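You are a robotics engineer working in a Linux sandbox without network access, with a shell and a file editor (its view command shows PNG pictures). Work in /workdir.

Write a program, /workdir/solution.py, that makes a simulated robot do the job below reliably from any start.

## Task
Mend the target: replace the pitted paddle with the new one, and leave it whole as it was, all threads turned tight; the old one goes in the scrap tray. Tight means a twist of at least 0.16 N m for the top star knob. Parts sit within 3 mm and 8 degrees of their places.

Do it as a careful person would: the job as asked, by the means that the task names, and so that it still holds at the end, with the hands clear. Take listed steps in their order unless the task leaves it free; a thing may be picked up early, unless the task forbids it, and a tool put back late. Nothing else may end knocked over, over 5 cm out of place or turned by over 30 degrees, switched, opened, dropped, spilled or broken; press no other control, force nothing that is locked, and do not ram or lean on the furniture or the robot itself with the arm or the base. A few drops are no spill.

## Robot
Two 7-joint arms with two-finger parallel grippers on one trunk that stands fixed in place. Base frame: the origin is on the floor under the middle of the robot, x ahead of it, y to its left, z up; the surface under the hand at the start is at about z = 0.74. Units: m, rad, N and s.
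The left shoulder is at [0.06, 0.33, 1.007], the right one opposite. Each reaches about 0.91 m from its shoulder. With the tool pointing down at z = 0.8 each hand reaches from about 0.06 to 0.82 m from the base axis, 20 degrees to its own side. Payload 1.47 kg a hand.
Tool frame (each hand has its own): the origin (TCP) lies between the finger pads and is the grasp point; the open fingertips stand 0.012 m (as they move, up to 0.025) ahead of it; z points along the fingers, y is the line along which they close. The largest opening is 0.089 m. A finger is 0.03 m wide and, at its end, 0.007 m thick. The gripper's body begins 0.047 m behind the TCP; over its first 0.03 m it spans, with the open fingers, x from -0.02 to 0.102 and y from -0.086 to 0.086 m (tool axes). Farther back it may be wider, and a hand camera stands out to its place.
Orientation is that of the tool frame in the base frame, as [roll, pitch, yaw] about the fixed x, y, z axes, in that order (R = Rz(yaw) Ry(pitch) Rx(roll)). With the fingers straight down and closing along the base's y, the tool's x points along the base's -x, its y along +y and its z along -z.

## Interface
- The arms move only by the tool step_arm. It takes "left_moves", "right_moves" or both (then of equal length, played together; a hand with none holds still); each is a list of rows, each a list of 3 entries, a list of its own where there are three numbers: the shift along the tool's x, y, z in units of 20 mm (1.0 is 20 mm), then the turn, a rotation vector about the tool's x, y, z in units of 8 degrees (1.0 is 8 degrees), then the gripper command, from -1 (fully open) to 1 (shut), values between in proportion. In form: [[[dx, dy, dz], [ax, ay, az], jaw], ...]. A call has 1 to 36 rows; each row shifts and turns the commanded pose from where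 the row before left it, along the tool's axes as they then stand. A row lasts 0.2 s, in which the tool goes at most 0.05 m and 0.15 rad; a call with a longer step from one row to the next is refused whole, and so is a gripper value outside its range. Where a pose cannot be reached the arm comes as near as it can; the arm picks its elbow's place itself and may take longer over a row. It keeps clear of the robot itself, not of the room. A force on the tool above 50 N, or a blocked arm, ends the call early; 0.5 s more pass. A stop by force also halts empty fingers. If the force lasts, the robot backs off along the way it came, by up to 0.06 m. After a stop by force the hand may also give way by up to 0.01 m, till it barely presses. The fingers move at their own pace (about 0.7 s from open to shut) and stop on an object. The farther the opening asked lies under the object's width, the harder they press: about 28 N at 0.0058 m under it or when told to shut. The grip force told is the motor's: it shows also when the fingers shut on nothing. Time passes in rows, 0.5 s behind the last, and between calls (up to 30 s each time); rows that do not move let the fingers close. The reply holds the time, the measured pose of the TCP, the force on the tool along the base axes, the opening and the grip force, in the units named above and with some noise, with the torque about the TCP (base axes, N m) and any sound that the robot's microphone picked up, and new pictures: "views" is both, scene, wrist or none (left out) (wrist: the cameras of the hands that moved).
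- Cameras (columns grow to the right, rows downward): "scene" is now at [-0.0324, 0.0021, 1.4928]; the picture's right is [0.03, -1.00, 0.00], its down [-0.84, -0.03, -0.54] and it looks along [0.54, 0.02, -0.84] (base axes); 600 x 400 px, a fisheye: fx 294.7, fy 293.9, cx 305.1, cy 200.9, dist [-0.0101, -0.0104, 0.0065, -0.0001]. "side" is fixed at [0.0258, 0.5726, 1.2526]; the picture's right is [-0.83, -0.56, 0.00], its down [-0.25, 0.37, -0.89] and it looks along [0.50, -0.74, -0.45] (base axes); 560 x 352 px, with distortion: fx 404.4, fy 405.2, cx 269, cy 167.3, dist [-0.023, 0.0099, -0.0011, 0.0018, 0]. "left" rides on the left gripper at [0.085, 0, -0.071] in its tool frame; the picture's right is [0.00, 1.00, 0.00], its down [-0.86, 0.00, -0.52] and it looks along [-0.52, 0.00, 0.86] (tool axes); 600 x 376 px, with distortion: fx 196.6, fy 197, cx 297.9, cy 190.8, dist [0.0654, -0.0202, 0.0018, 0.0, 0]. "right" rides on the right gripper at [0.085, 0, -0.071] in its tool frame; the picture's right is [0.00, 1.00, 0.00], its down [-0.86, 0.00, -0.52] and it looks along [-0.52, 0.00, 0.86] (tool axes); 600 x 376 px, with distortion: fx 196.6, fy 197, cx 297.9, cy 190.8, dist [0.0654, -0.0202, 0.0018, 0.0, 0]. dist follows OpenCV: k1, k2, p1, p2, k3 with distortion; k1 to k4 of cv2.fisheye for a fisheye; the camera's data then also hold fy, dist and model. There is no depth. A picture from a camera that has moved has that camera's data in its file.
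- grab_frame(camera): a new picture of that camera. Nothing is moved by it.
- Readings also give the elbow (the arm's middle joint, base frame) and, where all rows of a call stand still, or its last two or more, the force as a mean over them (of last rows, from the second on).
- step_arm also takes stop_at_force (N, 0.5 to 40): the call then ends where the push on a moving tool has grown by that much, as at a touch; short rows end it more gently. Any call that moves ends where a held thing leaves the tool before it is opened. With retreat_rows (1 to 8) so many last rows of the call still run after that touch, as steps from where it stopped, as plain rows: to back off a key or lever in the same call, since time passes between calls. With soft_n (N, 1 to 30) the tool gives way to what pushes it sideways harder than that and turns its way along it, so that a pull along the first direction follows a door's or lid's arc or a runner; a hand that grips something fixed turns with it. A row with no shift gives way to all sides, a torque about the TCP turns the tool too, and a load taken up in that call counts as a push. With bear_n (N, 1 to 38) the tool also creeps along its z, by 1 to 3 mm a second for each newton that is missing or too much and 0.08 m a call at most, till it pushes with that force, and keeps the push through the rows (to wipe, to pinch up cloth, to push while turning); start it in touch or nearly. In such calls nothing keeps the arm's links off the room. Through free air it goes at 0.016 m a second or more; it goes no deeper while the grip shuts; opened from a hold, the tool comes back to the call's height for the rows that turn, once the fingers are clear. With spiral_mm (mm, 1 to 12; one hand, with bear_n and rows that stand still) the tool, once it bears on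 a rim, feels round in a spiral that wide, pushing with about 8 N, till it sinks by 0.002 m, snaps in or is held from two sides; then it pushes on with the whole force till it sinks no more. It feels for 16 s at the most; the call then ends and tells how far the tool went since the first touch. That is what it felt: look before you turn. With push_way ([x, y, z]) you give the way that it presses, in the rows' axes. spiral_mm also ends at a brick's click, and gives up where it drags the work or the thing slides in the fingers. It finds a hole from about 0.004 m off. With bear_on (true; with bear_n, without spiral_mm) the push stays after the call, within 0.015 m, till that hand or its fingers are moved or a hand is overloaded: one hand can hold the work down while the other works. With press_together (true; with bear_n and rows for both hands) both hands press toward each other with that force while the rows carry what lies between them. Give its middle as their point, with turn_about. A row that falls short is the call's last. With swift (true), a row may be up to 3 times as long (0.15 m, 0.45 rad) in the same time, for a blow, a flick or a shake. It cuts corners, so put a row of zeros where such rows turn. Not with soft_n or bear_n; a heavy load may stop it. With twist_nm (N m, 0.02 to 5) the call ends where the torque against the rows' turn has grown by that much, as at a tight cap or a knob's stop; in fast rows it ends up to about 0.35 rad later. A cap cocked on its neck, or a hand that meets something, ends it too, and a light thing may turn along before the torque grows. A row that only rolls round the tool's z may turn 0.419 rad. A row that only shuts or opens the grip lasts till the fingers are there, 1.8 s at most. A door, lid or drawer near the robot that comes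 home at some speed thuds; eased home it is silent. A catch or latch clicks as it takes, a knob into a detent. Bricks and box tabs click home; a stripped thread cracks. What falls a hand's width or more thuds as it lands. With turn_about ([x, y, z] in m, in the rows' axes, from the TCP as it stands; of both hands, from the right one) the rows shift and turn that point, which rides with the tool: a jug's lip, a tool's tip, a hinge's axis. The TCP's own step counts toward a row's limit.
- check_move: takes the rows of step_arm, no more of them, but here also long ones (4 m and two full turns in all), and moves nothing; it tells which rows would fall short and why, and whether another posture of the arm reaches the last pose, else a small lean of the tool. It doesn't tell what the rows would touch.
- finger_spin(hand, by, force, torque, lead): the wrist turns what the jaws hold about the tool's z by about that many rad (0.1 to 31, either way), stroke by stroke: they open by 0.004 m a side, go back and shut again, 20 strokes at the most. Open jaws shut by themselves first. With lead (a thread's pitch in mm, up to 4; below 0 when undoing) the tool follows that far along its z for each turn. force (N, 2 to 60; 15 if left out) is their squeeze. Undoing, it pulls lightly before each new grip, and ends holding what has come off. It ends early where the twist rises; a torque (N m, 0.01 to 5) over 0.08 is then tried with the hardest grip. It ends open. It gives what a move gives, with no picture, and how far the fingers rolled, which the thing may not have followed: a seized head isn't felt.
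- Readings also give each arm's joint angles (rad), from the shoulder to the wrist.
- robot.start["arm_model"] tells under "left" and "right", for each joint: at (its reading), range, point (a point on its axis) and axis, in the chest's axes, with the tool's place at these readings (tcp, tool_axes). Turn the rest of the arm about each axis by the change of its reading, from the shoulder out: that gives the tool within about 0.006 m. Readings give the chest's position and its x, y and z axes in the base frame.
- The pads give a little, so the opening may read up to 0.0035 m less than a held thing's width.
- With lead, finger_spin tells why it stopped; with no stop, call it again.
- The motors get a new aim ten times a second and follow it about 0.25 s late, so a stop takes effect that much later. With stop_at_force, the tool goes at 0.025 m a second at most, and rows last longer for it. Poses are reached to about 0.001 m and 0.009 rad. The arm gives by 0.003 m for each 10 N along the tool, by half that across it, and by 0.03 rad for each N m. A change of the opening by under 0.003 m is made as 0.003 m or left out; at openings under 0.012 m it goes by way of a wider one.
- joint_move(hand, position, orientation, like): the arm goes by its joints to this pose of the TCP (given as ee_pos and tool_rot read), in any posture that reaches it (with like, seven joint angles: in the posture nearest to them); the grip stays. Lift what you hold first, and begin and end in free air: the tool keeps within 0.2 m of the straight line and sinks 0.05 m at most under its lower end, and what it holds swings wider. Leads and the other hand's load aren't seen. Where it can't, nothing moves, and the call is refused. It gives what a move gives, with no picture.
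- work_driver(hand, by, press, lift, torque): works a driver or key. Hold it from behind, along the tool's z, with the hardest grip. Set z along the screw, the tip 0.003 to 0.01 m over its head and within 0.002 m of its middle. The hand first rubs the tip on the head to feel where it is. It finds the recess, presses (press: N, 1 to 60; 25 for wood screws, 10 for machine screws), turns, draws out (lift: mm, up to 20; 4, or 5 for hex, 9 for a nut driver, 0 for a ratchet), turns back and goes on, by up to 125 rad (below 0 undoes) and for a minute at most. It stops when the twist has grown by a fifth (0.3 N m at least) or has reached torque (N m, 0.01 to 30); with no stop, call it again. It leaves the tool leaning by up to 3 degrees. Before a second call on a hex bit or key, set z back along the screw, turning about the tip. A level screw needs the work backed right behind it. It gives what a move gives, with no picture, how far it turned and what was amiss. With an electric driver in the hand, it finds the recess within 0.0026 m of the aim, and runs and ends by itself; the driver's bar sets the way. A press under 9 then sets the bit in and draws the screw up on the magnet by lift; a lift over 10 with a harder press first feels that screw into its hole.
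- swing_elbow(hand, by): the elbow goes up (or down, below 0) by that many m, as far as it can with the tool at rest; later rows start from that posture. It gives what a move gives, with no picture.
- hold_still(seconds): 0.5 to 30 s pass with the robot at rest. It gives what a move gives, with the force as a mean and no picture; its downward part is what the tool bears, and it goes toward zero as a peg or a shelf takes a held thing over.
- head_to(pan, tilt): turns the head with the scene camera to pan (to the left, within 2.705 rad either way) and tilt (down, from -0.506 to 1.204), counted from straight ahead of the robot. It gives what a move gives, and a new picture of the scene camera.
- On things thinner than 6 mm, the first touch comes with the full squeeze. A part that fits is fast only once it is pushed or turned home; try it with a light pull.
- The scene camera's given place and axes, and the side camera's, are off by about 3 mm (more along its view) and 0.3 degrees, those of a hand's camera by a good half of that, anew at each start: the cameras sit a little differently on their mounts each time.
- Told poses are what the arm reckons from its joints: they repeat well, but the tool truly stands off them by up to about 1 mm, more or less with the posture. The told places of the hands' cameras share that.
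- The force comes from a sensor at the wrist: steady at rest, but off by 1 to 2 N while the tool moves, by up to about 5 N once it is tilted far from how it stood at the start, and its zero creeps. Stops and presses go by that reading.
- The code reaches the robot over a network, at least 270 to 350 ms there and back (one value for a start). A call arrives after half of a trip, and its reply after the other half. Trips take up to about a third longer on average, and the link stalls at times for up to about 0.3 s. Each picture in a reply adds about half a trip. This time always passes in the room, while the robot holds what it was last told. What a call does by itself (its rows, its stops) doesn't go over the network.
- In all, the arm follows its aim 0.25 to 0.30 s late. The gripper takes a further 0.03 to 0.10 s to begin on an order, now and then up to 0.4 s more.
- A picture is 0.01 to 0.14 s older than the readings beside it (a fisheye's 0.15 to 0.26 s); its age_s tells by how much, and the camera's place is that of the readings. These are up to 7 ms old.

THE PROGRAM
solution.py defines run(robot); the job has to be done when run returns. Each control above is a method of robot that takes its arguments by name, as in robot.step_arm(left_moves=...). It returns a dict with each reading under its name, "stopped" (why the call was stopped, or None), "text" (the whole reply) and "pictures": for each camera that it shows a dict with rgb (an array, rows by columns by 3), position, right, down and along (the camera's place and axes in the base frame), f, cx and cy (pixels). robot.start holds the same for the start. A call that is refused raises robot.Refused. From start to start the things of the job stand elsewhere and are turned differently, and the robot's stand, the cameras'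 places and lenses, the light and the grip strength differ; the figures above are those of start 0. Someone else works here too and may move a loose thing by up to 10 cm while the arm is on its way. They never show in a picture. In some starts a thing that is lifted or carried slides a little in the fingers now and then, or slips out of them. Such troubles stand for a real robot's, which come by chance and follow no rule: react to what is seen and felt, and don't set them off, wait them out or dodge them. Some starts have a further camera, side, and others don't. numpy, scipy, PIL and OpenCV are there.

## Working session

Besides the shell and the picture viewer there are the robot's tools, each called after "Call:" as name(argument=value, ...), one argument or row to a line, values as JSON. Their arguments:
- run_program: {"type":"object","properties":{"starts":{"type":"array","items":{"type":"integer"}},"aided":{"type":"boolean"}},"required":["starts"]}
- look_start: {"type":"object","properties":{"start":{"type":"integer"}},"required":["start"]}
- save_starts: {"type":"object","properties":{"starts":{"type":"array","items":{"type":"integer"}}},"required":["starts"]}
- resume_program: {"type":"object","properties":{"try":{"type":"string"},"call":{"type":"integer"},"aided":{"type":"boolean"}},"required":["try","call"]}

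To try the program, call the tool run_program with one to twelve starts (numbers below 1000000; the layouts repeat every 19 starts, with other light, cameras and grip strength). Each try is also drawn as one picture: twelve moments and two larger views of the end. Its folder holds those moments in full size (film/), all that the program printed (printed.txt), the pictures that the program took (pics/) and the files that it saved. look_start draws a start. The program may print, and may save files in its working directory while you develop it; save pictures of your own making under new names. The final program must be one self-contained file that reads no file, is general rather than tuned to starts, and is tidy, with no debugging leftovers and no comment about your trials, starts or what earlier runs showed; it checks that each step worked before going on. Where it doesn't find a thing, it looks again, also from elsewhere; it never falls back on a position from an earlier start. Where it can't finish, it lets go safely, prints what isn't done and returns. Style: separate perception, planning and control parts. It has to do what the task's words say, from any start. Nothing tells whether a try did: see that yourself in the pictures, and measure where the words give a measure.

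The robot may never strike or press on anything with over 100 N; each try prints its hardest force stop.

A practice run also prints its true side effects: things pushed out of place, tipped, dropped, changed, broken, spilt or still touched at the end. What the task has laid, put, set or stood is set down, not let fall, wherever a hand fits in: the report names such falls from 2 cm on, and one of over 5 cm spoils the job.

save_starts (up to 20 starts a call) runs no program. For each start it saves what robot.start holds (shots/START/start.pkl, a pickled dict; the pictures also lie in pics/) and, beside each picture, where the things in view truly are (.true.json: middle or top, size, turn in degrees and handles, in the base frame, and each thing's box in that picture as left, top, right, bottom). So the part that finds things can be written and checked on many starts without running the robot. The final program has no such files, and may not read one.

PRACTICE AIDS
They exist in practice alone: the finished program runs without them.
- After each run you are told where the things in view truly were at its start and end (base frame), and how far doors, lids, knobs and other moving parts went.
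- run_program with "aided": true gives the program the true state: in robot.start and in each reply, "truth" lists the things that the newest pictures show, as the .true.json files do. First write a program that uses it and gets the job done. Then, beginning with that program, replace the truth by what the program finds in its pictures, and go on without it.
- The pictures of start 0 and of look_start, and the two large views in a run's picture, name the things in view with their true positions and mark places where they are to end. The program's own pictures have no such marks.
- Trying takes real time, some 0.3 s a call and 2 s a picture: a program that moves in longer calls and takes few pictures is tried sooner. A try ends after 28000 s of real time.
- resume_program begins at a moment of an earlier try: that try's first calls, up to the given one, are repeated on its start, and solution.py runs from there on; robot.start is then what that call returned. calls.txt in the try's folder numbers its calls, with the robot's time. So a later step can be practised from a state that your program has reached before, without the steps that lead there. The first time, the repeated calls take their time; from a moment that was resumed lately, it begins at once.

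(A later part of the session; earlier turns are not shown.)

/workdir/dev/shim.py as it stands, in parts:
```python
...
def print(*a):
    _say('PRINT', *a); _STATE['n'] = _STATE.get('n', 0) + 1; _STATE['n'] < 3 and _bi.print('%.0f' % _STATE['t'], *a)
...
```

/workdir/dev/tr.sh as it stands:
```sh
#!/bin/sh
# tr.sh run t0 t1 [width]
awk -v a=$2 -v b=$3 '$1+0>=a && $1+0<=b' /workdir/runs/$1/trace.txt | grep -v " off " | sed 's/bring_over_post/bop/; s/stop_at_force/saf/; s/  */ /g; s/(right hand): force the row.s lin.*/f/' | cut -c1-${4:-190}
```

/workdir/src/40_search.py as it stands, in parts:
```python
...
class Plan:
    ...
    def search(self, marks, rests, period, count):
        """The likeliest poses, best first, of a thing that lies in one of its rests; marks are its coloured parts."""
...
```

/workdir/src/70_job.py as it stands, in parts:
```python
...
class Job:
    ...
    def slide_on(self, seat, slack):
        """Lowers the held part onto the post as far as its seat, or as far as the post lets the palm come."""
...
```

```bash
cd /workdir; dev/tr.sh 019_start55 300 460
```

```text
 300.7 #132 close_on.hover.move r 6 [ 0.3752 -0.1343 0.8344] F [0.1, 0.0, -0.3] Tz 0.0 w 0.0384 
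 300.7 refine new paddle 2 0.93 at [ 0.367 -0.125 0.753] err [ 0.4 1.9 -0.5] yaw 150.9/151 tilt 9.3/7
 300.7 grasp new paddle clutter 0.1000 cost 0.0 open 0.038 [0. 0. 0.0223] yaw -30 room 0.0066
 302.9 #134 close_on.hover.move r 1 [ 0.3734 -0.1331 0.814 ] F [0.0, 0.1, 0.1] Tz 0.01 w 0.0384 
 305.6 #135 close_on.reach_for.feel r 9 {'saf': 4} [ 0.3697 -0.1272 0.7745] F [0.4, 0.3, 0.2] Tz 0.01 w 0.0384 
 306.8 #136 close_on.reach_for.grip r 1 [ 0.3697 -0.1274 0.7746] F [0.3, 0.5, 0.7] Tz 0.01 w 0.0201 
 308.7 #137 pick.lift.feel r 5 {'saf': 5} [ 0.369 -0.1277 0.7943] F [0.4, 0.1, -1.0] Tz 0.01 w 0.0201 
 310.9 #138 lift.go_above.travel r 7 [ 0.3687 -0.1277 0.9851] F [0.3, 0.2, -1.0] Tz 0.01 w 0.0201 
 313.2 #139 bop.go_above.travel r 7 [ 0.4714 -0.0815 0.9844] F [0.5, 0.1, -0.7] Tz 0.01 w 0.0201 
 313.2 refine stand 1 0.98 at [ 0.471 -0.082 0.74 ] err [0.9 1.1 0.1] yaw -70.4/-70 tilt 0.0/0
 313.2 grip_on new paddle change [-0.1 0.9 -0.8 0.1 -0.2 -1.2] share 0.98 at [ 0.471 -0.081 0.963] err [ 0.6 1.1 -0.2] yaw 111.0/111 tilt 0.3/1
 313.2 refine stand 1 0.98 at [ 0.471 -0.082 0.74 ] err [0.9 1.1 0.1] yaw -70.4/-70 tilt 0.0/0
 315.1 #141 put_on.slide_on.move r 2 [ 0.4696 -0.0823 0.9611] F [0.3, 0.4, -0.6] Tz 0.01 w 0.0201 
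 316.4 #142 put_on.slide_on.feel r 2 {'saf': 3} [ 0.4704 -0.0822 0.9505] F [0.2, 0.1, -0.9] Tz 0.01 w 0.0201 
 319.6 #143 put_on.slide_on.feel r 17 {'saf': 3} [ 0.4708 -0.0827 0.903 ] F [0.2, -0.2, -0.8] Tz 0.01 w 0.0201 STOP 12 (right hand): force the row's li
 341.4 #144 put_on.slide_on.seek_hole r 5 {'bear_n': 4, 'spiral_mm': 4} [ 0.4708 -0.084 0.8656] F [-3.6, 8.9, 3.9] Tz -0.02 w 0.0201 the right tool went since the first touch: [-0.0002, -0.0
 342.5 #145 put_on.slide_on.feel r 1 {'saf': 3} [ 0.4707 -0.0841 0.8656] F [0.7, 0.6, 1.0] Tz -0.01 w 0.0201 STOP 1 f
 342.5 refine stand 1 0.95 at [ 0.471 -0.082 0.74 ] err [ 1.1 1.3 -0. ] yaw -70.5/-70 tilt 0.0/0
 344.4 #147 leave.let_go.grip r 1 [ 0.4706 -0.0841 0.8656] F [0.5, 0.3, 0.4] Tz 0.0 w 0.0384 
 345.9 #148 put_on.leave.move r 3 [ 0.472 -0.0897 0.9146] F [0.4, 0.2, 0.4] Tz 0.01 w 0.0384 
 347.5 #149 leave.go_above.travel r 4 [ 0.4733 -0.0907 0.9835] F [0.5, 0.2, 0.2] Tz 0.01 w 0.0384 
 347.5 PRINT Trying to put on the new paddle: the right arm did not get where it was sent
 347.5 ===== put on the new paddle True
 347.5 grasp upper sleeve cost 0.1 open 0.036 [0. 0. 0.0223] yaw -105 room 0.0078
 350.3 #150 close_on.go_above.travel r 5 [ 0.3146 -0.1559 0.9862] F [0.4, 0.3, 0.2] Tz 0.0 w 0.0351 
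 350.3 refine stand 1 0.97 at [ 0.471 -0.082 0.74 ] err [1.3 1.1 0.1] yaw -70.5/-70 tilt 0.0/0
 350.3 refine upper sleeve 1 0.00 at [ 0.313 -0.155 0.75 ] err [ 56.2 -24.6 -1. ] yaw -90.4/-80 tilt 1.3/0
 350.3 refine upper sleeve 1 0.00 at [ 0.313 -0.154 0.75 ] err [ 55.7 -23.9 -1. ] yaw -90.4/-80 tilt 1.2/0
 350.3 PRINT Trying to put back the sleeve: the upper sleeve is not where it was
 355.6 #152 look_near.view_from.travel r 15 [ 0.3316 -0.2236 0.9848] F [0.4, 0.3, 0.2] Tz 0.01 w 0.0351 
 357.9 #154 look_near.view_from.travel r 4 [ 0.2953 -0.0882 0.9851] F [0.6, 0.2, 0.2] Tz 0.01 w 0.0351 
 357.9 refine upper sleeve 2 0.00 at [ 0.471 -0.082 0.863] err [ 0.9 1. 50.1] yaw -90.3/-70 tilt 0.2/2
 357.9 refine upper sleeve 2 0.00 at [ 0.471 -0.082 0.926] err [ 1. 1.1 113.1] yaw -90.3/-70 tilt 0.0/2
 357.9 refine upper sleeve 2 0.93 at [ 0.258 -0.13 0.752] err [0.8 0.3 1.1] yaw 142.3/-80 tilt 5.1/0
 357.9 refine upper sleeve 2 0.93 at [ 0.258 -0.13 0.752] err [0.8 0.3 1.1] yaw 31.3/-80 tilt 5.2/0
 357.9 refine upper sleeve 2 0.92 at [ 0.258 -0.13 0.752] err [0.8 0.2 1.1] yaw 80.5/-80 tilt 5.2/0
 357.9 refine upper sleeve 2 0.93 at [ 0.258 -0.13 0.752] err [0.9 0.3 1. ] yaw 112.0/-80 tilt 5.0/0
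 357.9 refine upper sleeve 2 0.71 at [ 0.486 -0.313 0.748] err [ 16.2 -230.1 -64.8] yaw -115.4/-70 tilt 93.3/2
 357.9 refine upper sleeve 2 1.00 at [ 0.485 -0.226 0.75 ] err [ 15.2 -142.6 -63.3] yaw 55.8/-70 tilt 89.7/2
 357.9 PRINT Trying to put back the sleeve: there is no room to grip the upper sleeve
 373.4 #156 look_near.view_from.travel r 7 [ 0.4789 -0.2967 0.9842] F [0.3, 0.1, 0.0] Tz 0.01 w 0.0351 
 375.6 #158 look_near.view_from.travel r 4 [ 0.4932 -0.1568 0.9854] F [0.6, -0.1, 0.2] Tz 0.0 w 0.0351 
 375.6 refine upper sleeve 2 0.00 at [ 0.471 -0.082 0.863] err [ 0.9 1.1 49.8] yaw 55.7/-70 tilt 0.1/2
 375.6 refine upper sleeve 2 0.00 at [ 0.471 -0.082 0.924] err [ 0.9 1.1 110.7] yaw 55.8/-70 tilt 0.0/2
 375.6 refine upper sleeve 2 0.37 at [ 0.339 -0.312 0.749] err [ 82.2 -181.6 -2. ] yaw 80.0/-80 tilt 90.0/0
 375.6 refine upper sleeve 2 1.00 at [ 0.339 -0.316 0.747] err [ 81.9 -185.9 -3.5] yaw 2.4/-80 tilt 88.8/0
 375.6 refine upper sleeve 2 1.00 at [ 0.339 -0.316 0.748] err [ 81.8 -185.7 -3.4] yaw 175.3/-80 tilt 89.0/0
 375.6 refine upper sleeve 2 0.53 at [ 0.338 -0.312 0.746] err [ 81.4 -181.8 -5.3] yaw 104.3/-80 tilt 88.3/0
 375.6 refine upper sleeve 2 0.22 at [ 0.348 -0.224 0.751] err [ 90.9 -94.4 -0.4] yaw 99.9/-80 tilt 0.8/0
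 375.6 refine upper sleeve 2 0.48 at [ 0.486 -0.313 0.748] err [ 16. -229.9 -65.3] yaw -111.6/-70 tilt 90.5/2
 375.6 PRINT Trying to put back the sleeve: there is no room to grip the upper sleeve
 386.8 #160 look_near.view_from.travel r 7 [ 0.3195 -0.3842 0.9842] F [0.5, 0.2, 0.0] Tz 0.01 w 0.0351 
 389.7 #162 look_near.view_from.travel r 4 [ 0.3601 -0.2507 0.9846] F [0.4, 0.1, 0.1] Tz 0.01 w 0.0351 
 389.7 refine upper sleeve 2 0.00 at [ 0.471 -0.082 0.865] err [ 1. 1.1 51.7] yaw 2.3/-70 tilt 0.0/2
 389.7 refine upper sleeve 2 0.00 at [ 0.471 -0.081 0.924] err [ 0.6 1.5 111.1] yaw 3.1/-70 tilt 0.3/2
 389.7 refine upper sleeve 2 0.44 at [ 0.254 -0.121 0.744] err [-3.3 8.6 -6.6] yaw 141.6/-80 tilt 89.4/0
 389.7 refine upper sleeve 2 0.94 at [ 0.257 -0.128 0.749] err [ 0.5 1.8 -1.8] yaw 32.5/-80 tilt 3.1/0
 389.7 refine upper sleeve 2 0.94 at [ 0.257 -0.128 0.749] err [ 0.4 1.7 -1.6] yaw 82.9/-80 tilt 2.0/0
 389.7 refine upper sleeve 2 0.40 at [ 0.255 -0.125 0.748] err [-1.9 4.7 -3.1] yaw 155.1/-80 tilt 88.8/0
 389.7 refine upper sleeve 2 0.87 at [ 0.488 -0.312 0.747] err [ 18. -229.1 -65.6] yaw 98.3/-70 tilt 86.3/2
 389.7 refine upper sleeve 2 0.94 at [ 0.488 -0.311 0.748] err [ 17.9 -228. -65.3] yaw 107.4/-70 tilt 82.6/2
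 389.7 PRINT Trying to put back the sleeve: there is no room to grip the upper sleeve
 402.9 #164 look_near.view_from.travel r 4 [ 0.4685 -0.3796 0.9851] F [0.6, 0.5, 0.4] Tz 0.01 w 0.0351 
 405.2 #166 look_near.view_from.travel r 4 [ 0.5099 -0.2455 0.9841] F [0.4, 0.2, 0.2] Tz 0.01 w 0.0351 
 405.2 refine upper sleeve 2 0.00 at [ 0.471 -0.082 0.866] err [ 1. 1.2 52.6] yaw 107.8/-70 tilt 0.1/2
 405.2 refine upper sleeve 2 0.00 at [ 0.471 -0.082 0.923] err [ 0.9 1.1 109.9] yaw 107.5/-70 tilt 0.0/2
 405.2 refine upper sleeve 2 0.40 at [ 0.341 -0.31 0.749] err [ 83.9 -180.4 -1.8] yaw 73.2/-80 tilt 89.5/0
 405.2 refine upper sleeve 2 0.84 at [ 0.483 -0.315 0.749] err [ 13.1 -232.2 -63.6] yaw 148.0/-70 tilt 90.2/2
 405.2 refine upper sleeve 2 0.41 at [ 0.345 -0.311 0.748] err [ 88.4 -181.3 -2.6] yaw -93.5/-80 tilt 90.5/0
 405.2 refine upper sleeve 2 0.47 at [ 0.348 -0.315 0.75 ] err [ 91.1 -184.8 -1. ] yaw 2.6/-80 tilt 88.6/0
 405.2 refine upper sleeve 2 0.22 at [ 0.345 -0.312 0.75 ] err [ 88.2 -182. -0.5] yaw 169.9/-80 tilt 1.0/0
 405.2 refine upper sleeve 2 0.36 at [ 0.375 -0.223 0.744] err [118.4 -93.1 -7. ] yaw 99.8/-80 tilt 2.1/0
 405.2 PRINT Trying to put back the sleeve: there is no room to grip the upper sleeve
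 416.0 #168 look_near.view_from.travel r 4 [ 0.4634 -0.3822 0.9845] F [0.5, 0.5, 0.0] Tz 0.0 w 0.0351 
 419.0 #170 look_near.view_from.travel r 4 [ 0.5052 -0.2497 0.9841] F [0.5, 0.1, 0.1] Tz 0.0 w 0.0351 
 419.0 refine upper sleeve 2 0.00 at [ 0.471 -0.082 0.866] err [ 0.9 1.2 52.7] yaw 147.3/-70 tilt 0.1/2
 419.0 refine upper sleeve 2 0.00 at [ 0.471 -0.082 0.924] err [ 0.9 1.1 111.3] yaw 148.0/-70 tilt 0.0/2
 419.0 refine upper sleeve 2 0.50 at [ 0.337 -0.311 0.749] err [ 80. -180.6 -1.6] yaw 13.6/-80 tilt 90.0/0
 419.0 refine upper sleeve 2 0.29 at [ 0.373 -0.223 0.745] err [115.7 -93. -6.3] yaw 99.2/-80 tilt 2.7/0
 419.0 refine upper sleeve 2 0.28 at [ 0.34 -0.311 0.749] err [ 83.1 -180.9 -2.2] yaw 53.7/-80 tilt 88.8/0
 419.0 refine upper sleeve 2 0.45 at [ 0.339 -0.314 0.75 ] err [ 82.2 -184. -0.7] yaw 171.0/-80 tilt 87.9/0
 419.0 refine upper sleeve 2 0.39 at [ 0.374 -0.223 0.749] err [116.9 -92.8 -1.7] yaw -179.6/-80 tilt 91.7/0
 419.0 refine upper sleeve 2 0.74 at [ 0.483 -0.315 0.75 ] err [ 12.9 -231.9 -63. ] yaw 176.0/-70 tilt 89.0/2
 419.0 PRINT Trying to put back the sleeve: there is no room to grip the upper sleeve
 429.0 #172 look_near.view_from.travel r 4 [ 0.462 -0.3829 0.9846] F [0.6, 0.8, 0.2] Tz 0.01 w 0.0351 
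 431.1 #174 look_near.view_from.travel r 4 [ 0.5058 -0.2489 0.9851] F [0.6, 0.5, 0.2] Tz 0.01 w 0.0351 
 431.1 refine upper sleeve 2 0.00 at [ 0.471 -0.082 0.863] err [ 0.9 1.1 50.2] yaw 175.9/-70 tilt 0.1/2
 431.1 refine upper sleeve 2 0.00 at [ 0.471 -0.082 0.924] err [ 0.9 1.1 110.9] yaw 176.0/-70 tilt 0.0/2
 431.1 refine upper sleeve 2 0.40 at [ 0.336 -0.311 0.749] err [ 79. -180.6 -2. ] yaw 54.5/-80 tilt 89.6/0
 431.1 refine upper sleeve 2 0.25 at [ 0.345 -0.312 0.749] err [ 88. -181.5 -2.4] yaw 82.8/-80 tilt 89.6/0
 431.1 refine upper sleeve 2 0.74 at [ 0.339 -0.315 0.749] err [ 81.6 -185. -1.6] yaw 178.5/-80 tilt 88.6/0
 431.1 refine upper sleeve 2 0.25 at [ 0.342 -0.312 0.751] err [ 84.7 -182.4 -0.5] yaw 170.0/-80 tilt 1.2/0
 431.1 refine upper sleeve 2 0.29 at [ 0.373 -0.223 0.744] err [116.4 -93.5 -6.7] yaw 100.2/-80 tilt 2.6/0
 431.1 refine upper sleeve 2 0.75 at [ 0.483 -0.315 0.75 ] err [ 13.1 -232.2 -63.5] yaw 164.1/-70 tilt 90.6/2
 431.1 PRINT Trying to put back the sleeve: there is no room to grip the upper sleeve
 442.5 #176 look_near.view_from.travel r 4 [ 0.4633 -0.3821 0.9849] F [0.5, 0.6, 0.4] Tz 0.01 w 0.0351 
 445.5 #178 look_near.view_from.travel r 4 [ 0.5054 -0.2498 0.9854] F [0.8, 0.7, 0.1] Tz 0.01 w 0.0351 
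 445.5 refine upper sleeve 2 0.00 at [ 0.471 -0.082 0.864] err [ 1. 1.2 51.2] yaw 164.4/-70 tilt 0.1/2
 445.5 refine upper sleeve 2 0.00 at [ 0.471 -0.082 0.924] err [ 0.9 1.2 111.5] yaw 164.0/-70 tilt 0.0/2
 445.5 refine upper sleeve 2 0.40 at [ 0.336 -0.31 0.749] err [ 79.3 -180.5 -1.6] yaw 69.9/-80 tilt 89.3/0
 445.5 refine upper sleeve 2 0.30 at [ 0.343 -0.311 0.748] err [ 86.2 -181.5 -2.7] yaw 100.7/-80 tilt 89.6/0
 445.5 refine upper sleeve 2 0.67 at [ 0.339 -0.315 0.75 ] err [ 81.6 -184.9 -1.3] yaw 169.8/-80 tilt 88.4/0
 445.5 refine upper sleeve 2 0.12 at [ 0.337 -0.312 0.748] err [ 79.7 -181.6 -3.2] yaw 38.7/-80 tilt 88.8/0
 445.5 refine upper sleeve 2 0.28 at [ 0.373 -0.223 0.744] err [115.8 -93. -7. ] yaw 99.7/-80 tilt 2.5/0
 445.5 refine upper sleeve 2 0.38 at [ 0.374 -0.223 0.749] err [116.6 -92.7 -1.7] yaw 179.4/-80 tilt 91.8/0
 445.5 PRINT Trying to put back the sleeve: there is no room to grip the upper sleeve
 445.5 ===== put back the sleeve False
 454.9 #180 withdraw.travel r 6 [ 0.3212 -0.3625 1.1002] F [0.3, 0.4, 0.2] Tz 0.0 w 0.0351 
 454.9 ===== let go and draw back True
 454.9 PRINT Not done: put back the sleeve; put back the yellow paddle; screw the knob on tight; check the target
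 454.9 END cpu 83
```

```bash
cd /workdir; awk '$1+0>=316 && $1+0<=348' runs/019_start55/trace.txt | cut -c1-330; echo; dev/tr.sh 019_start38 365 440 | grep -v "refine.* 0\.[0-4]"
```

```text
 316.4 #142 put_on.slide_on.feel r 2 {'stop_at_force': 3} [ 0.4704 -0.0822  0.9505] F [0.2, 0.1, -0.9] Tz 0.01 w 0.0201 
 316.4       off [ 0.1 -0.3 -0.2] [-0.1 -0.  -0. ]
 319.6 #143 put_on.slide_on.feel r 17 {'stop_at_force': 3} [ 0.4708 -0.0827  0.903 ] F [0.2, -0.2, -0.8] Tz 0.01 w 0.0201 STOP 12 (right hand): force the row's li
 319.6       off [-0.  -0.3 -0.2] [ 0.3 -0.5  0. ]
 341.4 #144 put_on.slide_on.seek_hole r 5 {'bear_n': 4, 'spiral_mm': 4} [ 0.4708 -0.084   0.8656] F [-3.6, 8.9, 3.9] Tz -0.02 w 0.0201 the right tool went since the first touch: [-0.0002, -0.0013, 0.0]
 341.4       off [ 0.  0. -0.] [0. 0. 0.]
 342.5 #145 put_on.slide_on.feel r 1 {'stop_at_force': 3} [ 0.4707 -0.0841  0.8656] F [0.7, 0.6, 1.0] Tz -0.01 w 0.0201 STOP 1 (right hand): force the row's lin
 342.5       off [ 0.1 -0.   0.5] [-0.1 -0.1  0. ]
 342.5    refine stand 1 0.95 at [ 0.471 -0.082  0.74 ] err [ 1.1  1.3 -0. ] yaw -70.5/-70 tilt 0.0/0
 344.4 #147 leave.let_go.grip r 1  [ 0.4706 -0.0841  0.8656] F [0.5, 0.3, 0.4] Tz 0.0 w 0.0384 
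 344.4       off [ 0. -0.  1.] [-0.2 -0.1  0. ]
 345.9 #148 put_on.leave.move r 3  [ 0.472  -0.0897  0.9146] F [0.4, 0.2, 0.4] Tz 0.01 w 0.0384 
 345.9       off [ 0. -0.  1.] [ 1.7 -4.2 -1. ]
 347.5 #149 leave.go_above.travel r 4  [ 0.4733 -0.0907  0.9835] F [0.5, 0.2, 0.2] Tz 0.01 w 0.0384 
 347.5       off [ 0. -0.  1.] [ 3.  -5.3 -1.5]
 347.5 PRINT Trying to put on the new paddle: the right arm did not get where it was sent
 347.5 ===== put on the new paddle True
 347.5    grasp upper sleeve  cost 0.1 open 0.036 [0.     0.     0.0223] yaw -105 room 0.0078

 368.9 #161 put_on.slide_on.seek_hole r 5 {'bear_n': 4, 'spiral_mm': 4} [ 0.5447 -0.0861 0.9142] F [0.4, -0.3, 0.4] Tz -0.01 w 0.02 the right tool went since the first touch: [-0.0014, 0.001
 370.2 #162 put_on.slide_on.feel r 10 {'saf': 3} [ 0.5447 -0.0861 0.9134] F [-0.3, -0.2, 0.2] Tz 0.0 w 0.02 STOP 2 f
 390.9 #163 put_on.slide_on.seek_hole r 5 {'bear_n': 7, 'spiral_mm': 4} [ 0.5446 -0.0874 0.8651] F [4.6, -2.9, 8.5] Tz -0.06 w 0.02 the right tool went since the first touch: [-0.0003, -0.00
 391.9 #164 put_on.slide_on.feel r 1 {'saf': 3} [ 0.5446 -0.0874 0.8651] F [-0.4, -0.5, 0.6] Tz 0.0 w 0.02 STOP 1 f
 393.8 #166 leave.let_go.grip r 1 [ 0.5444 -0.0876 0.8651] F [0.0, 0.1, 0.3] Tz -0.01 w 0.0383 
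 395.3 #167 put_on.leave.move r 3 [ 0.5407 -0.0847 0.9105] F [0.0, 0.1, -0.5] Tz -0.02 w 0.0383 
 396.9 #168 leave.go_above.travel r 4 [ 0.5407 -0.0845 0.9793] F [-0.3, 0.0, -0.1] Tz 0.0 w 0.0383 
 396.9 PRINT Trying to put on the new paddle: the right arm did not get where it was sent
 396.9 ===== put on the new paddle True
 396.9 grasp upper sleeve cost 0.0 open 0.036 [0. 0. 0.0223] yaw -105 room 0.0085
 399.3 #169 close_on.go_above.travel r 6 [ 0.4061 -0.1556 0.9834] F [0.1, -0.2, 0.1] Tz 0.0 w 0.0351 
 399.3 grasp upper sleeve cost 0.0 open 0.036 [0. 0. 0.0223] yaw -105 room 0.0087
 402.0 #171 close_on.hover.move r 6 [ 0.4062 -0.1578 0.8321] F [-0.3, -0.2, 0.6] Tz 0.0 w 0.0351 
 402.0 PRINT Trying to put back the sleeve: the upper sleeve is not where it was
 403.9 #173 recover.grip r 1 [ 0.4057 -0.1576 0.8323] F [-0.2, 0.0, 0.3] Tz -0.01 w 0.0351 
 410.9 #174 recover.feel r 31 {'saf': 6} [ 0.4054 -0.1579 0.9839] F [-0.3, -0.5, 0.2] Tz -0.01 w 0.0351 
 414.6 #175 look_near.view_from.travel r 14 [ 0.4136 -0.2272 0.984 ] F [-0.4, 0.1, 0.4] Tz -0.01 w 0.0351 
 416.9 #177 look_near.view_from.travel r 4 [ 0.3979 -0.0878 0.9835] F [-0.4, -0.2, -0.1] Tz -0.01 w 0.0351 
 416.9 refine upper sleeve 2 0.98 at [ 0.534 -0.329 0.748] err [ 87.7 -210.7 -3.1] yaw 118.5/-29 tilt 89.4/0
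 416.9 PRINT Trying to put back the sleeve: there is no room to grip the upper sleeve
 429.3 #179 look_near.view_from.travel r 8 [ 0.5096 -0.3943 0.984 ] F [-0.4, -0.4, 0.2] Tz 0.0 w 0.0351 
 432.3 #181 look_near.view_from.travel r 4 [ 0.5566 -0.2629 0.9839] F [-0.4, -0.4, 0.0] Tz 0.0 w 0.0351 
 432.3 refine upper sleeve 2 0.74 at [ 0.528 -0.331 0.75 ] err [ 81.7 -213.1 -0.6] yaw 160.4/-29 tilt 88.3/0
 432.3 refine upper sleeve 2 0.78 at [ 0.533 -0.329 0.748] err [ 87. -210.9 -3.4] yaw -111.6/-29 tilt 90.9/0
 432.3 refine upper sleeve 2 0.63 at [ 0.53 -0.328 0.749] err [ 83.9 -210.2 -2.4] yaw 134.3/-29 tilt 87.1/0
 432.3 refine upper sleeve 2 0.79 at [ 0.532 -0.328 0.748] err [ 86.5 -210.1 -2.6] yaw 88.0/-29 tilt 88.1/0
 432.3 refine upper sleeve 2 0.74 at [ 0.531 -0.309 0.748] err [ 85.4 -191.1 -2.6] yaw -8.3/-29 tilt 90.4/0
 432.3 PRINT Trying to put back the sleeve: there is no room to grip the upper sleeve
```

```bash
cd /workdir; dev/tr.sh 019_start53 395 470 | grep -v "refine.* 0\.[0-4]"; echo; dev/tr.sh 019_start51 328 375| grep -v "refine.* 0\.[0-4]"
```

```text
 395.7 #167 put_on.slide_on.feel r 1 {'saf': 3} [ 0.5801 -0.1549 0.8831] F [-0.5, 0.3, 1.2] Tz 0.02 w 0.0168 STOP 1 f
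 397.6 #169 leave.let_go.grip r 1 [ 0.58 -0.1551 0.883 ] F [-0.5, 0.1, 0.3] Tz 0.02 w 0.036 
 399.1 #170 put_on.leave.move r 3 [ 0.5772 -0.156 0.9327] F [-0.6, -0.1, 0.4] Tz 0.01 w 0.036 
 400.9 #171 leave.go_above.travel r 4 [ 0.5774 -0.1561 0.9848] F [-0.7, 0.3, 0.5] Tz 0.01 w 0.036 
 400.9 refine upper sleeve 1 0.88 at [ 0.58 -0.155 0.862] err [-1.5 -0. -0.5] yaw 33.6/26 tilt 1.1/3
 400.9 ===== put back the sleeve True
 400.9 grasp yellow paddle cost 0.8 open 0.038 [0. 0. 0.0223] yaw -300 room 0.0096
 409.7 #173 close_on.go_above.travel r 36 [ 0.4331 -0.1646 0.9852] F [-1.1, 0.2, 0.2] Tz 0.04 w 0.0388 
 411.3 #174 close_on.go_above.travel r 3 [ 0.4205 -0.1651 0.9851] F [-0.9, -0.5, 0.5] Tz 0.02 w 0.0388 
 411.3 grasp yellow paddle cost 0.0 open 0.038 [0. 0. 0.0223] yaw -300 room 0.0085
 414.1 #176 close_on.hover.move r 6 [ 0.4274 -0.1584 0.8355] F [-0.5, 0.4, 0.6] Tz 0.03 w 0.0388 
 414.1 grasp yellow paddle clutter 0.0163 cost 0.0 open 0.038 [0. 0. 0.0223] yaw -301 room 0.0077
 416.4 #178 close_on.hover.move r 1 [ 0.4262 -0.1591 0.8149] F [-0.3, -0.3, 0.1] Tz 0.02 w 0.0388 
 419.2 #179 close_on.reach_for.feel r 9 {'saf': 4} [ 0.4213 -0.1649 0.775 ] F [-0.6, 0.5, 0.5] Tz 0.04 w 0.0388 
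 420.5 #180 close_on.reach_for.grip r 1 [ 0.4213 -0.165 0.7751] F [-0.8, 0.3, 0.6] Tz 0.03 w 0.02 
 422.5 #181 pick.lift.feel r 5 {'saf': 5} [ 0.4215 -0.165 0.7958] F [-0.9, 0.2, 0.4] Tz 0.02 w 0.0184 
 423.4 #182 lift.go_above.travel r 7 [ 0.4217 -0.1644 0.8053] F [-0.9, 0.0, 0.1] Tz 0.04 w 0.0 STOP 1 (right hand): the held thing left the tool; the commanded pose is now the measured one
 423.4 PRINT Trying to put back the yellow paddle: the part slipped out of the fingers
 424.9 #183 abandon.let_go.grip r 1 [ 0.4216 -0.1645 0.8051] F [-0.6, 0.0, 0.3] Tz 0.03 w 0.038 
 426.0 #184 recover.grip r 1 [ 0.4216 -0.1645 0.8051] F [-0.6, 0.0, 0.1] Tz 0.03 w 0.038 
 434.1 #185 recover.feel r 36 {'saf': 6} [ 0.4218 -0.1641 0.9848] F [-0.6, 0.0, 0.2] Tz 0.02 w 0.038 
 442.3 #186 look_near.view_from.travel r 36 [ 0.4016 -0.2658 0.9848] F [-0.6, 0.4, 0.5] Tz 0.02 w 0.038 
 443.6 #187 look_near.view_from.travel r 2 [ 0.4006 -0.2714 0.9854] F [-0.7, 0.0, 0.1] Tz 0.03 w 0.038 
 445.9 #189 look_near.view_from.travel r 4 [ 0.3983 -0.1302 0.9847] F [-0.1, -0.1, -0.1] Tz 0.01 w 0.038 
 445.9 grasp yellow paddle cost 0.8 open 0.038 [0. 0. 0.0223] yaw -300 room 0.0099
 455.8 #191 close_on.go_above.travel r 36 [ 0.4179 -0.1646 0.985 ] F [-0.5, 0.2, 0.2] Tz 0.03 w 0.038 
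 457.1 #192 close_on.go_above.travel r 2 [ 0.4186 -0.1664 0.9849] F [-0.6, 0.2, -0.1] Tz 0.04 w 0.038 
 457.1 grasp yellow paddle cost 0.0 open 0.038 [0. 0. 0.0223] yaw -300 room 0.0088
 459.7 #194 close_on.hover.move r 5 [ 0.4251 -0.1609 0.8347] F [-0.7, 0.6, 0.1] Tz 0.04 w 0.038 
 459.7 grasp yellow paddle clutter 0.0380 cost 0.0 open 0.038 [0. 0. 0.0223] yaw -300 room 0.0084
 462.0 #196 close_on.hover.move r 1 [ 0.4229 -0.1614 0.8148] F [-1.0, 0.7, 0.0] Tz 0.04 w 0.038 
 464.5 #197 close_on.reach_for.feel r 8 {'saf': 4} [ 0.4199 -0.1666 0.7748] F [-0.9, 0.0, 0.3] Tz 0.04 w 0.038 
 465.8 #198 close_on.reach_for.grip r 1 [ 0.4199 -0.1664 0.775 ] F [-0.8, 0.3, 0.3] Tz 0.04 w 0.02 
 467.5 #199 pick.lift.feel r 4 {'saf': 5} [ 0.4192 -0.1664 0.7951] F [-0.9, 0.2, -1.0] Tz 0.04 w 0.02 
 469.9 #200 lift.go_above.travel r 7 [ 0.4198 -0.1661 0.9847] F [-0.6, 0.1, -0.6] Tz 0.03 w 0.02 

 328.6 #142 put_on.leave.move r 3 [ 0.4686 -0.0631 0.9152] F [-0.1, 0.5, -0.6] Tz 0.01 w 0.0384 
 330.3 #143 leave.go_above.travel r 4 [ 0.4689 -0.0631 0.9849] F [0.1, 0.5, -0.2] Tz 0.01 w 0.0384 
 330.3 ===== put on the new paddle True
 330.3 grasp upper sleeve cost 0.2 open 0.036 [0. 0. 0.0223] yaw -31 room 0.0085
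 334.8 #145 close_on.go_above.travel r 13 [ 0.566 -0.1438 0.9848] F [-0.2, 0.7, -0.2] Tz 0.01 w 0.0352 
 334.8 refine upper sleeve 1 0.93 at [ 0.566 -0.145 0.751] err [ 1. 0. -0.2] yaw -121.2/-124 tilt 3.5/0
 334.8 grasp upper sleeve cost 0.0 open 0.036 [0. 0. 0.0223] yaw -31 room 0.0085
 337.8 #147 close_on.hover.move r 6 [ 0.5663 -0.1448 0.832 ] F [0.0, 0.4, -0.3] Tz 0.02 w 0.0352 
 337.8 refine upper sleeve 2 0.95 at [ 0.566 -0.145 0.75 ] err [ 0.6 0.5 -0.6] yaw -121.3/-124 tilt 1.1/0
 337.8 grasp upper sleeve clutter 0.1000 cost 0.0 open 0.036 [0. 0. 0.0223] yaw -31 room 0.0081
 340.0 #149 close_on.hover.move r 1 [ 0.5655 -0.1446 0.8125] F [-0.1, 0.5, -0.2] Tz 0.02 w 0.0352 
 342.8 #150 close_on.reach_for.feel r 9 {'saf': 4} [ 0.566 -0.1443 0.7728] F [0.0, 0.6, 0.0] Tz 0.02 w 0.0352 
 344.3 #151 close_on.reach_for.grip r 1 [ 0.5659 -0.1444 0.7728] F [-0.1, 0.6, -0.2] Tz 0.02 w 0.0 
 344.3 PRINT Trying to put back the sleeve: the fingers did not get hold of the upper sleeve
 345.8 #152 recover.grip r 1 [ 0.5659 -0.1443 0.7729] F [-0.1, 0.5, -0.4] Tz 0.02 w 0.036 
 353.9 #153 recover.feel r 36 {'saf': 6} [ 0.5658 -0.1446 0.9508] F [-0.2, 0.5, -0.5] Tz 0.02 w 0.036 
 356.2 #154 recover.feel r 7 {'saf': 6} [ 0.5656 -0.1438 0.9849] F [0.1, 0.7, -0.3] Tz 0.01 w 0.036 
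 358.0 #155 look_near.view_from.travel r 4 [ 0.5662 -0.2149 0.9844] F [0.0, 0.7, -0.4] Tz 0.01 w 0.036 
 360.4 #157 look_near.view_from.travel r 4 [ 0.5661 -0.0745 0.9843] F [0.1, 0.4, -0.4] Tz 0.01 w 0.036 
 360.4 refine upper sleeve 2 0.72 at [ 0.627 -0.165 0.751] err [-0. 0.6 -0.3] yaw 18.8/-124 tilt 83.8/0
 360.4 refine upper sleeve 2 0.80 at [ 0.626 -0.165 0.753] err [-1.3 1.5 2.5] yaw -20.8/-124 tilt 98.5/0
 360.4 refine upper sleeve 2 1.00 at [ 0.627 -0.165 0.752] err [-0.1 1.1 0.8] yaw 120.0/-124 tilt 0.6/0
 360.4 refine upper sleeve 2 0.75 at [ 0.665 -0.196 0.749] err [ 38.4 -30.4 -2. ] yaw -3.7/-124 tilt 90.9/0
 360.4 refine upper sleeve 2 0.85 at [ 0.666 -0.195 0.748] err [ 38.8 -28.7 -2.7] yaw 13.2/-124 tilt 88.4/0
 360.4 grasp upper sleeve cost 0.3 open 0.036 [0. 0. 0.0223] yaw -90 room 0.0061
 365.8 #159 close_on.go_above.travel r 11 [ 0.6269 -0.1651 0.9843] F [0.0, 0.7, -0.2] Tz 0.02 w 0.036 
 365.8 grasp upper sleeve cost 0.1 open 0.036 [0. 0. 0.0223] yaw -90 room 0.0051
 369.4 #161 close_on.hover.move r 6 [ 0.6272 -0.1659 0.8338] F [0.1, 0.5, 0.0] Tz 0.01 w 0.036 
 369.4 grasp upper sleeve clutter 0.0648 cost 0.1 open 0.036 [0. 0. 0.0223] yaw -90 room 0.0066
 372.5 #163 close_on.hover.move r 1 [ 0.6272 -0.1658 0.8127] F [0.1, 0.5, -0.5] Tz 0.02 w 0.036 
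```

```bash
cd /workdir; python3 - <<'E'
import glob,re
for f in sorted(glob.glob('runs/01[89]_*/trace.txt')):
    seq=[];out=[]
    for l in open(f):
        if '.slide_on.' in l:
            m=re.search(r'slide_on\.(\w+) r \d+\s+(\{.*?\})?\s*\[(.*?)\] F \[(.*?)\]',l)
            z=float(m.group(3).split()[2]); F=[float(x) for x in m.group(4).split(',')]
            t=float(l.split()[0])
            if m.group(1)=='move':
                if seq: out.append(' '.join(seq))
                seq=[]; z0=z-0.014; t0=t
            elif m.group(1)=='feel':
                if 'STOP' in l or z<z0: seq.append('%s%.0f'%('s' if 'STOP' in l else 'f',(z0-z)*1000))
            else: seq.append('[%.0f %.0fs %.0fN]'%((z0-z)*1000,t-tp,(F[0]**2+F[1]**2)**.5))
            tp=t
    out.append(' '.join(seq))
    print(f[5:16],' | '.join(out))
E
```

```text
018_start20 f79 | s62 | s1 [13 5s 1N] s13 [41 6s 1N] s41 | s4
018_start21 s1 [75 13s 0N] f83 | s62 | s-0 [39 10s 1N] s39 | s5
018_start24 s31 [75 13s 1N] s81 | s63 | s14 [42 6s 1N] s42 | s2 [6 6s 2N] s6
018_start25 s14 [83 12s 0N] f80 | s11 [61 8s 0N] s61 | s13 [40 6s 0N] s40 | s5
018_start26 s44 [87 8s 1N] s87 | s62 | s12 [40 6s 1N] s40 | s5
018_start28 s38 [83 10s 0N] f80 | s15 [63 12s 1N] s64 | s1 [40 7s 0N] s40 | s5
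018_start29 s40 [85 12s 1N] f83 | s11 [61 18s 1N] s61 | s0 [40 12s 1N] s40 | s4
018_start30 s3 [28 5s 0N] s28 [83 8s 2N] f80 | s63 | s2 [13 4s 0N] s13 [41 6s 1N] s41 | s3
018_start31 s1 [33 9s 1N] s35 [84 9s 1N] s84 | s39 [64 23s 4N] s64 | s13 [41 5s 0N] s41 | s2
018_start33 s12 [68 10s 2N] s78 [88 11s 1N] f85 | s63 | s38 | s5
018_start35 s1 [79 13s 0N] f79 | s14 [62 15s 1N] s62 | s35 [41 18s 7N] s41 | s5
018_start37 s12 [74 10s 1N] f82 | s12 [62 10s 0N] s62 | s13 [40 7s 1N] s40 | s4
019_start38 s0 [34 10s 0N] s35 [83 21s 5N] s83
019_start41 s13 [71 13s 2N] f80 | s45 [64 10s 0N] s63 | s13 [41 6s 1N] s41 | s5
019_start42 s15 [32 8s 1N] s33 [83 22s 7N] s83 | s63 | s1 [40 9s 0N] s40 | s3
019_start43 s13 [82 12s 1N] f80 | s12 [62 9s 0N] s62 | s30 [40 6s 1N] s40 | s6
019_start44 s11 [74 12s 0N] f77 | s63 | s14 [40 8s 1N] s40 | s4
019_start46 s13 [19 3s 0N] s19 [27 8s 0N] s27 [82 11s 2N] s82 | s62 | s14 [35 6s 1N] s36 [41 8s 1N] s41 | s5
019_start48 s13 [85 12s 1N] f84 | s62 | s35 [39 6s 1N] s39 | s4
019_start50 s2 [14 4s 0N] s14 [88 9s 1N] f84 | s62 | s14 [36 10s 2N] s35 [40 7s 3N] s40 | s4
019_start51 s15 [26 4s 0N] s27 [84 9s 1N] s84 | s13 [63 24s 3N] s63 | s13 [40 6s 1N] s40 | s5
019_start52 s12 [67 9s 1N] f81 | s63 | s13 [41 6s 1N] s41 | s5
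019_start53 s21 [88 15s 1N] f85 | s14 [62 12s 1N] s62 | s0 [12 5s 0N] s12 [40 6s 1N] s40 | s5
019_start55 s44 [81 22s 10N] s81
```

```bash
cd /workdir; cat dev/slides.py; python3 dev/slides.py 019; python3 dev/slides.py 018; grep -h -B3 "slipped out" runs/018_start{25,33}/trace.txt | grep -v " off " | cut -c1-170
```

```text
exec(open('/workdir/dev/pv.py').read())
lifts=0
for d in sorted(glob.glob('runs/%s_start*'%sys.argv[1])):
    if not os.path.exists(d+'/rec.pkl'): continue
    R=load_rec(d); prev={}
    for i,(n,kw,r) in enumerate(R):
        if not isinstance(r,dict) or 'right_ee_pos' not in r or 'truth' not in r: continue
        for h in ('right','left'):
            T=tool_of(r,h); w=r[h+'_grip_width']
            if r[h+'_gripper_force']<10 or w<0.002: prev[h]=None; continue
            c=[t for t in r['truth'] if ('paddle' in t['name'] or 'sleeve' in t['name'] or 'knob' in t['name']) and 'centre' in t]
            if not c: continue
            key=lambda t: np.linalg.norm(carry(inv(T),t['centre'])[1:]-[0,0.022])+0.3*abs(abs(carry(inv(T),t['centre'])[0])-(0.04 if 'paddle' in t['name'] and h=='right' else 0))
            t=min(c,key=key); loc=carry(inv(T),t['centre'])*1000
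            p=prev.get(h)
            if p is None: lifts+=1
            elif p[0]==t['name'] and np.abs(loc-p[1]).max()>2.2 and not ('knob' in t['name'] and r[h+'_ee_pos'][2]<0.95 and r[h+'_ee_pos'][2]>0.92):
                print(d[5:],i,h[0],t['name'],(loc-p[1]).round(1),'tilt',p[2],t['tilt'],'z %.3f->%.3f'%(p[3],T[2,3]),{k:v for k,v in kw.items() if 'moves' not in k and k!='push_way'})
            prev[h]=(t['name'],loc,t['tilt'],T[2,3])
019_start42 111 r pitted paddle [-0.9 -0.7  2.6] tilt 2 2 z 0.985->0.985 {}
019_start42 131 r new paddle [1.4 0.5 3.1] tilt 7 6 z 0.985->0.985 {}
019_start42 153 r brass sleeve [-0.4  2.3 -0.7] tilt 0 0 z 0.985->0.985 {}
019_start46 139 r new paddle [-3.1  7.3  5. ] tilt 2 8 z 0.934->0.929 {'bear_n': 4, 'spiral_mm': 4}
019_start46 143 r new paddle [-0.4  0.1 -2.8] tilt 5 3 z 0.920->0.865 {'bear_n': 10, 'spiral_mm': 4}
019_start48 144 r new paddle [-1.2  0.5  4.5] tilt 1 1 z 0.939->0.867 {'bear_n': 4, 'spiral_mm': 4}
019_start51 138 r new paddle [ 0.7 -0.1 -3.8] tilt 6 1 z 0.922->0.865 {'bear_n': 7, 'spiral_mm': 4}
019_start52 162 l new paddle [-2.7 -0.1 -0.1] tilt 90 0 z 1.019->1.019 {}
019_start53 123 r pitted paddle [-1.5 -0.3  2.7] tilt 5 1 z 0.986->0.845 {}
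018_start20 80 r yellow paddle [ 0.   0.5 -2.4] tilt 4 7 z 0.784->0.775 {'stop_at_force': 2}
018_start24 152 r new paddle [ 0.1  0.8 -4.2] tilt 4 3 z 0.916->0.872 {'bear_n': 4, 'spiral_mm': 4}
018_start29 128 r yellow paddle [-0.5 -0.2 -3. ] tilt 2 7 z 0.782->0.775 {'stop_at_force': 2}
018_start29 266 r top star knob [ 1.3  1.4 -2.6] tilt 0 0 z 0.922->0.919 {}
018_start30 127 r new paddle [-1.4 -1.2  3.7] tilt 5 7 z 0.985->0.986 {}
018_start30 134 r new paddle [ 0.9 -0.1 -2.7] tilt 5 2 z 0.920->0.865 {'bear_n': 7, 'spiral_mm': 4}
018_start31 176 r new paddle [-0.6  0.1  2.2] tilt 0 5 z 0.963->0.952 {'stop_at_force': 3}
 310.8 #132 pick.lift.feel r 4 {'stop_at_force': 5} [ 0.4021 -0.4492  0.8003] F [0.1, -0.2, -1.5] Tz 0.02 w 0.026 
 312.6 #133 lift.go_above.travel r 7  [ 0.4017 -0.4492  0.9771] F [0.3, -0.1, -0.8] Tz 0.03 w 0.0 STOP 5 (right hand): the held thing left the tool; the commanded pose is
 312.6 PRINT Trying to put on the new paddle: the part slipped out of the fingers
--
 338.2 #145 close_on.reach_for.grip r 1  [ 0.3445 -0.4487  0.7763] F [0.6, -0.1, -0.3] Tz 0.03 w 0.026 
 339.9 #146 pick.lift.feel r 4 {'stop_at_force': 5} [ 0.3452 -0.4494  0.7966] F [0.1, -0.4, -0.8] Tz 0.02 w 0.0 STOP 4 (right hand): the held thing left the tool; the com
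 339.9 PRINT Trying to put on the new paddle: the part slipped out of the fingers
--
 314.2 #128 pick.lift.feel r 4 {'stop_at_force': 5} [ 0.3487 -0.4954  0.8007] F [0.1, 0.4, -0.7] Tz -0.01 w 0.0259 
 315.7 #129 lift.go_above.travel r 7  [ 0.3489 -0.4964  0.9137] F [0.0, 0.3, 0.3] Tz 0.0 w 0.0 STOP 4 (right hand): the held thing left the tool; the commanded pose is no
 315.7 PRINT Trying to put on the new paddle: the part slipped out of the fingers
```

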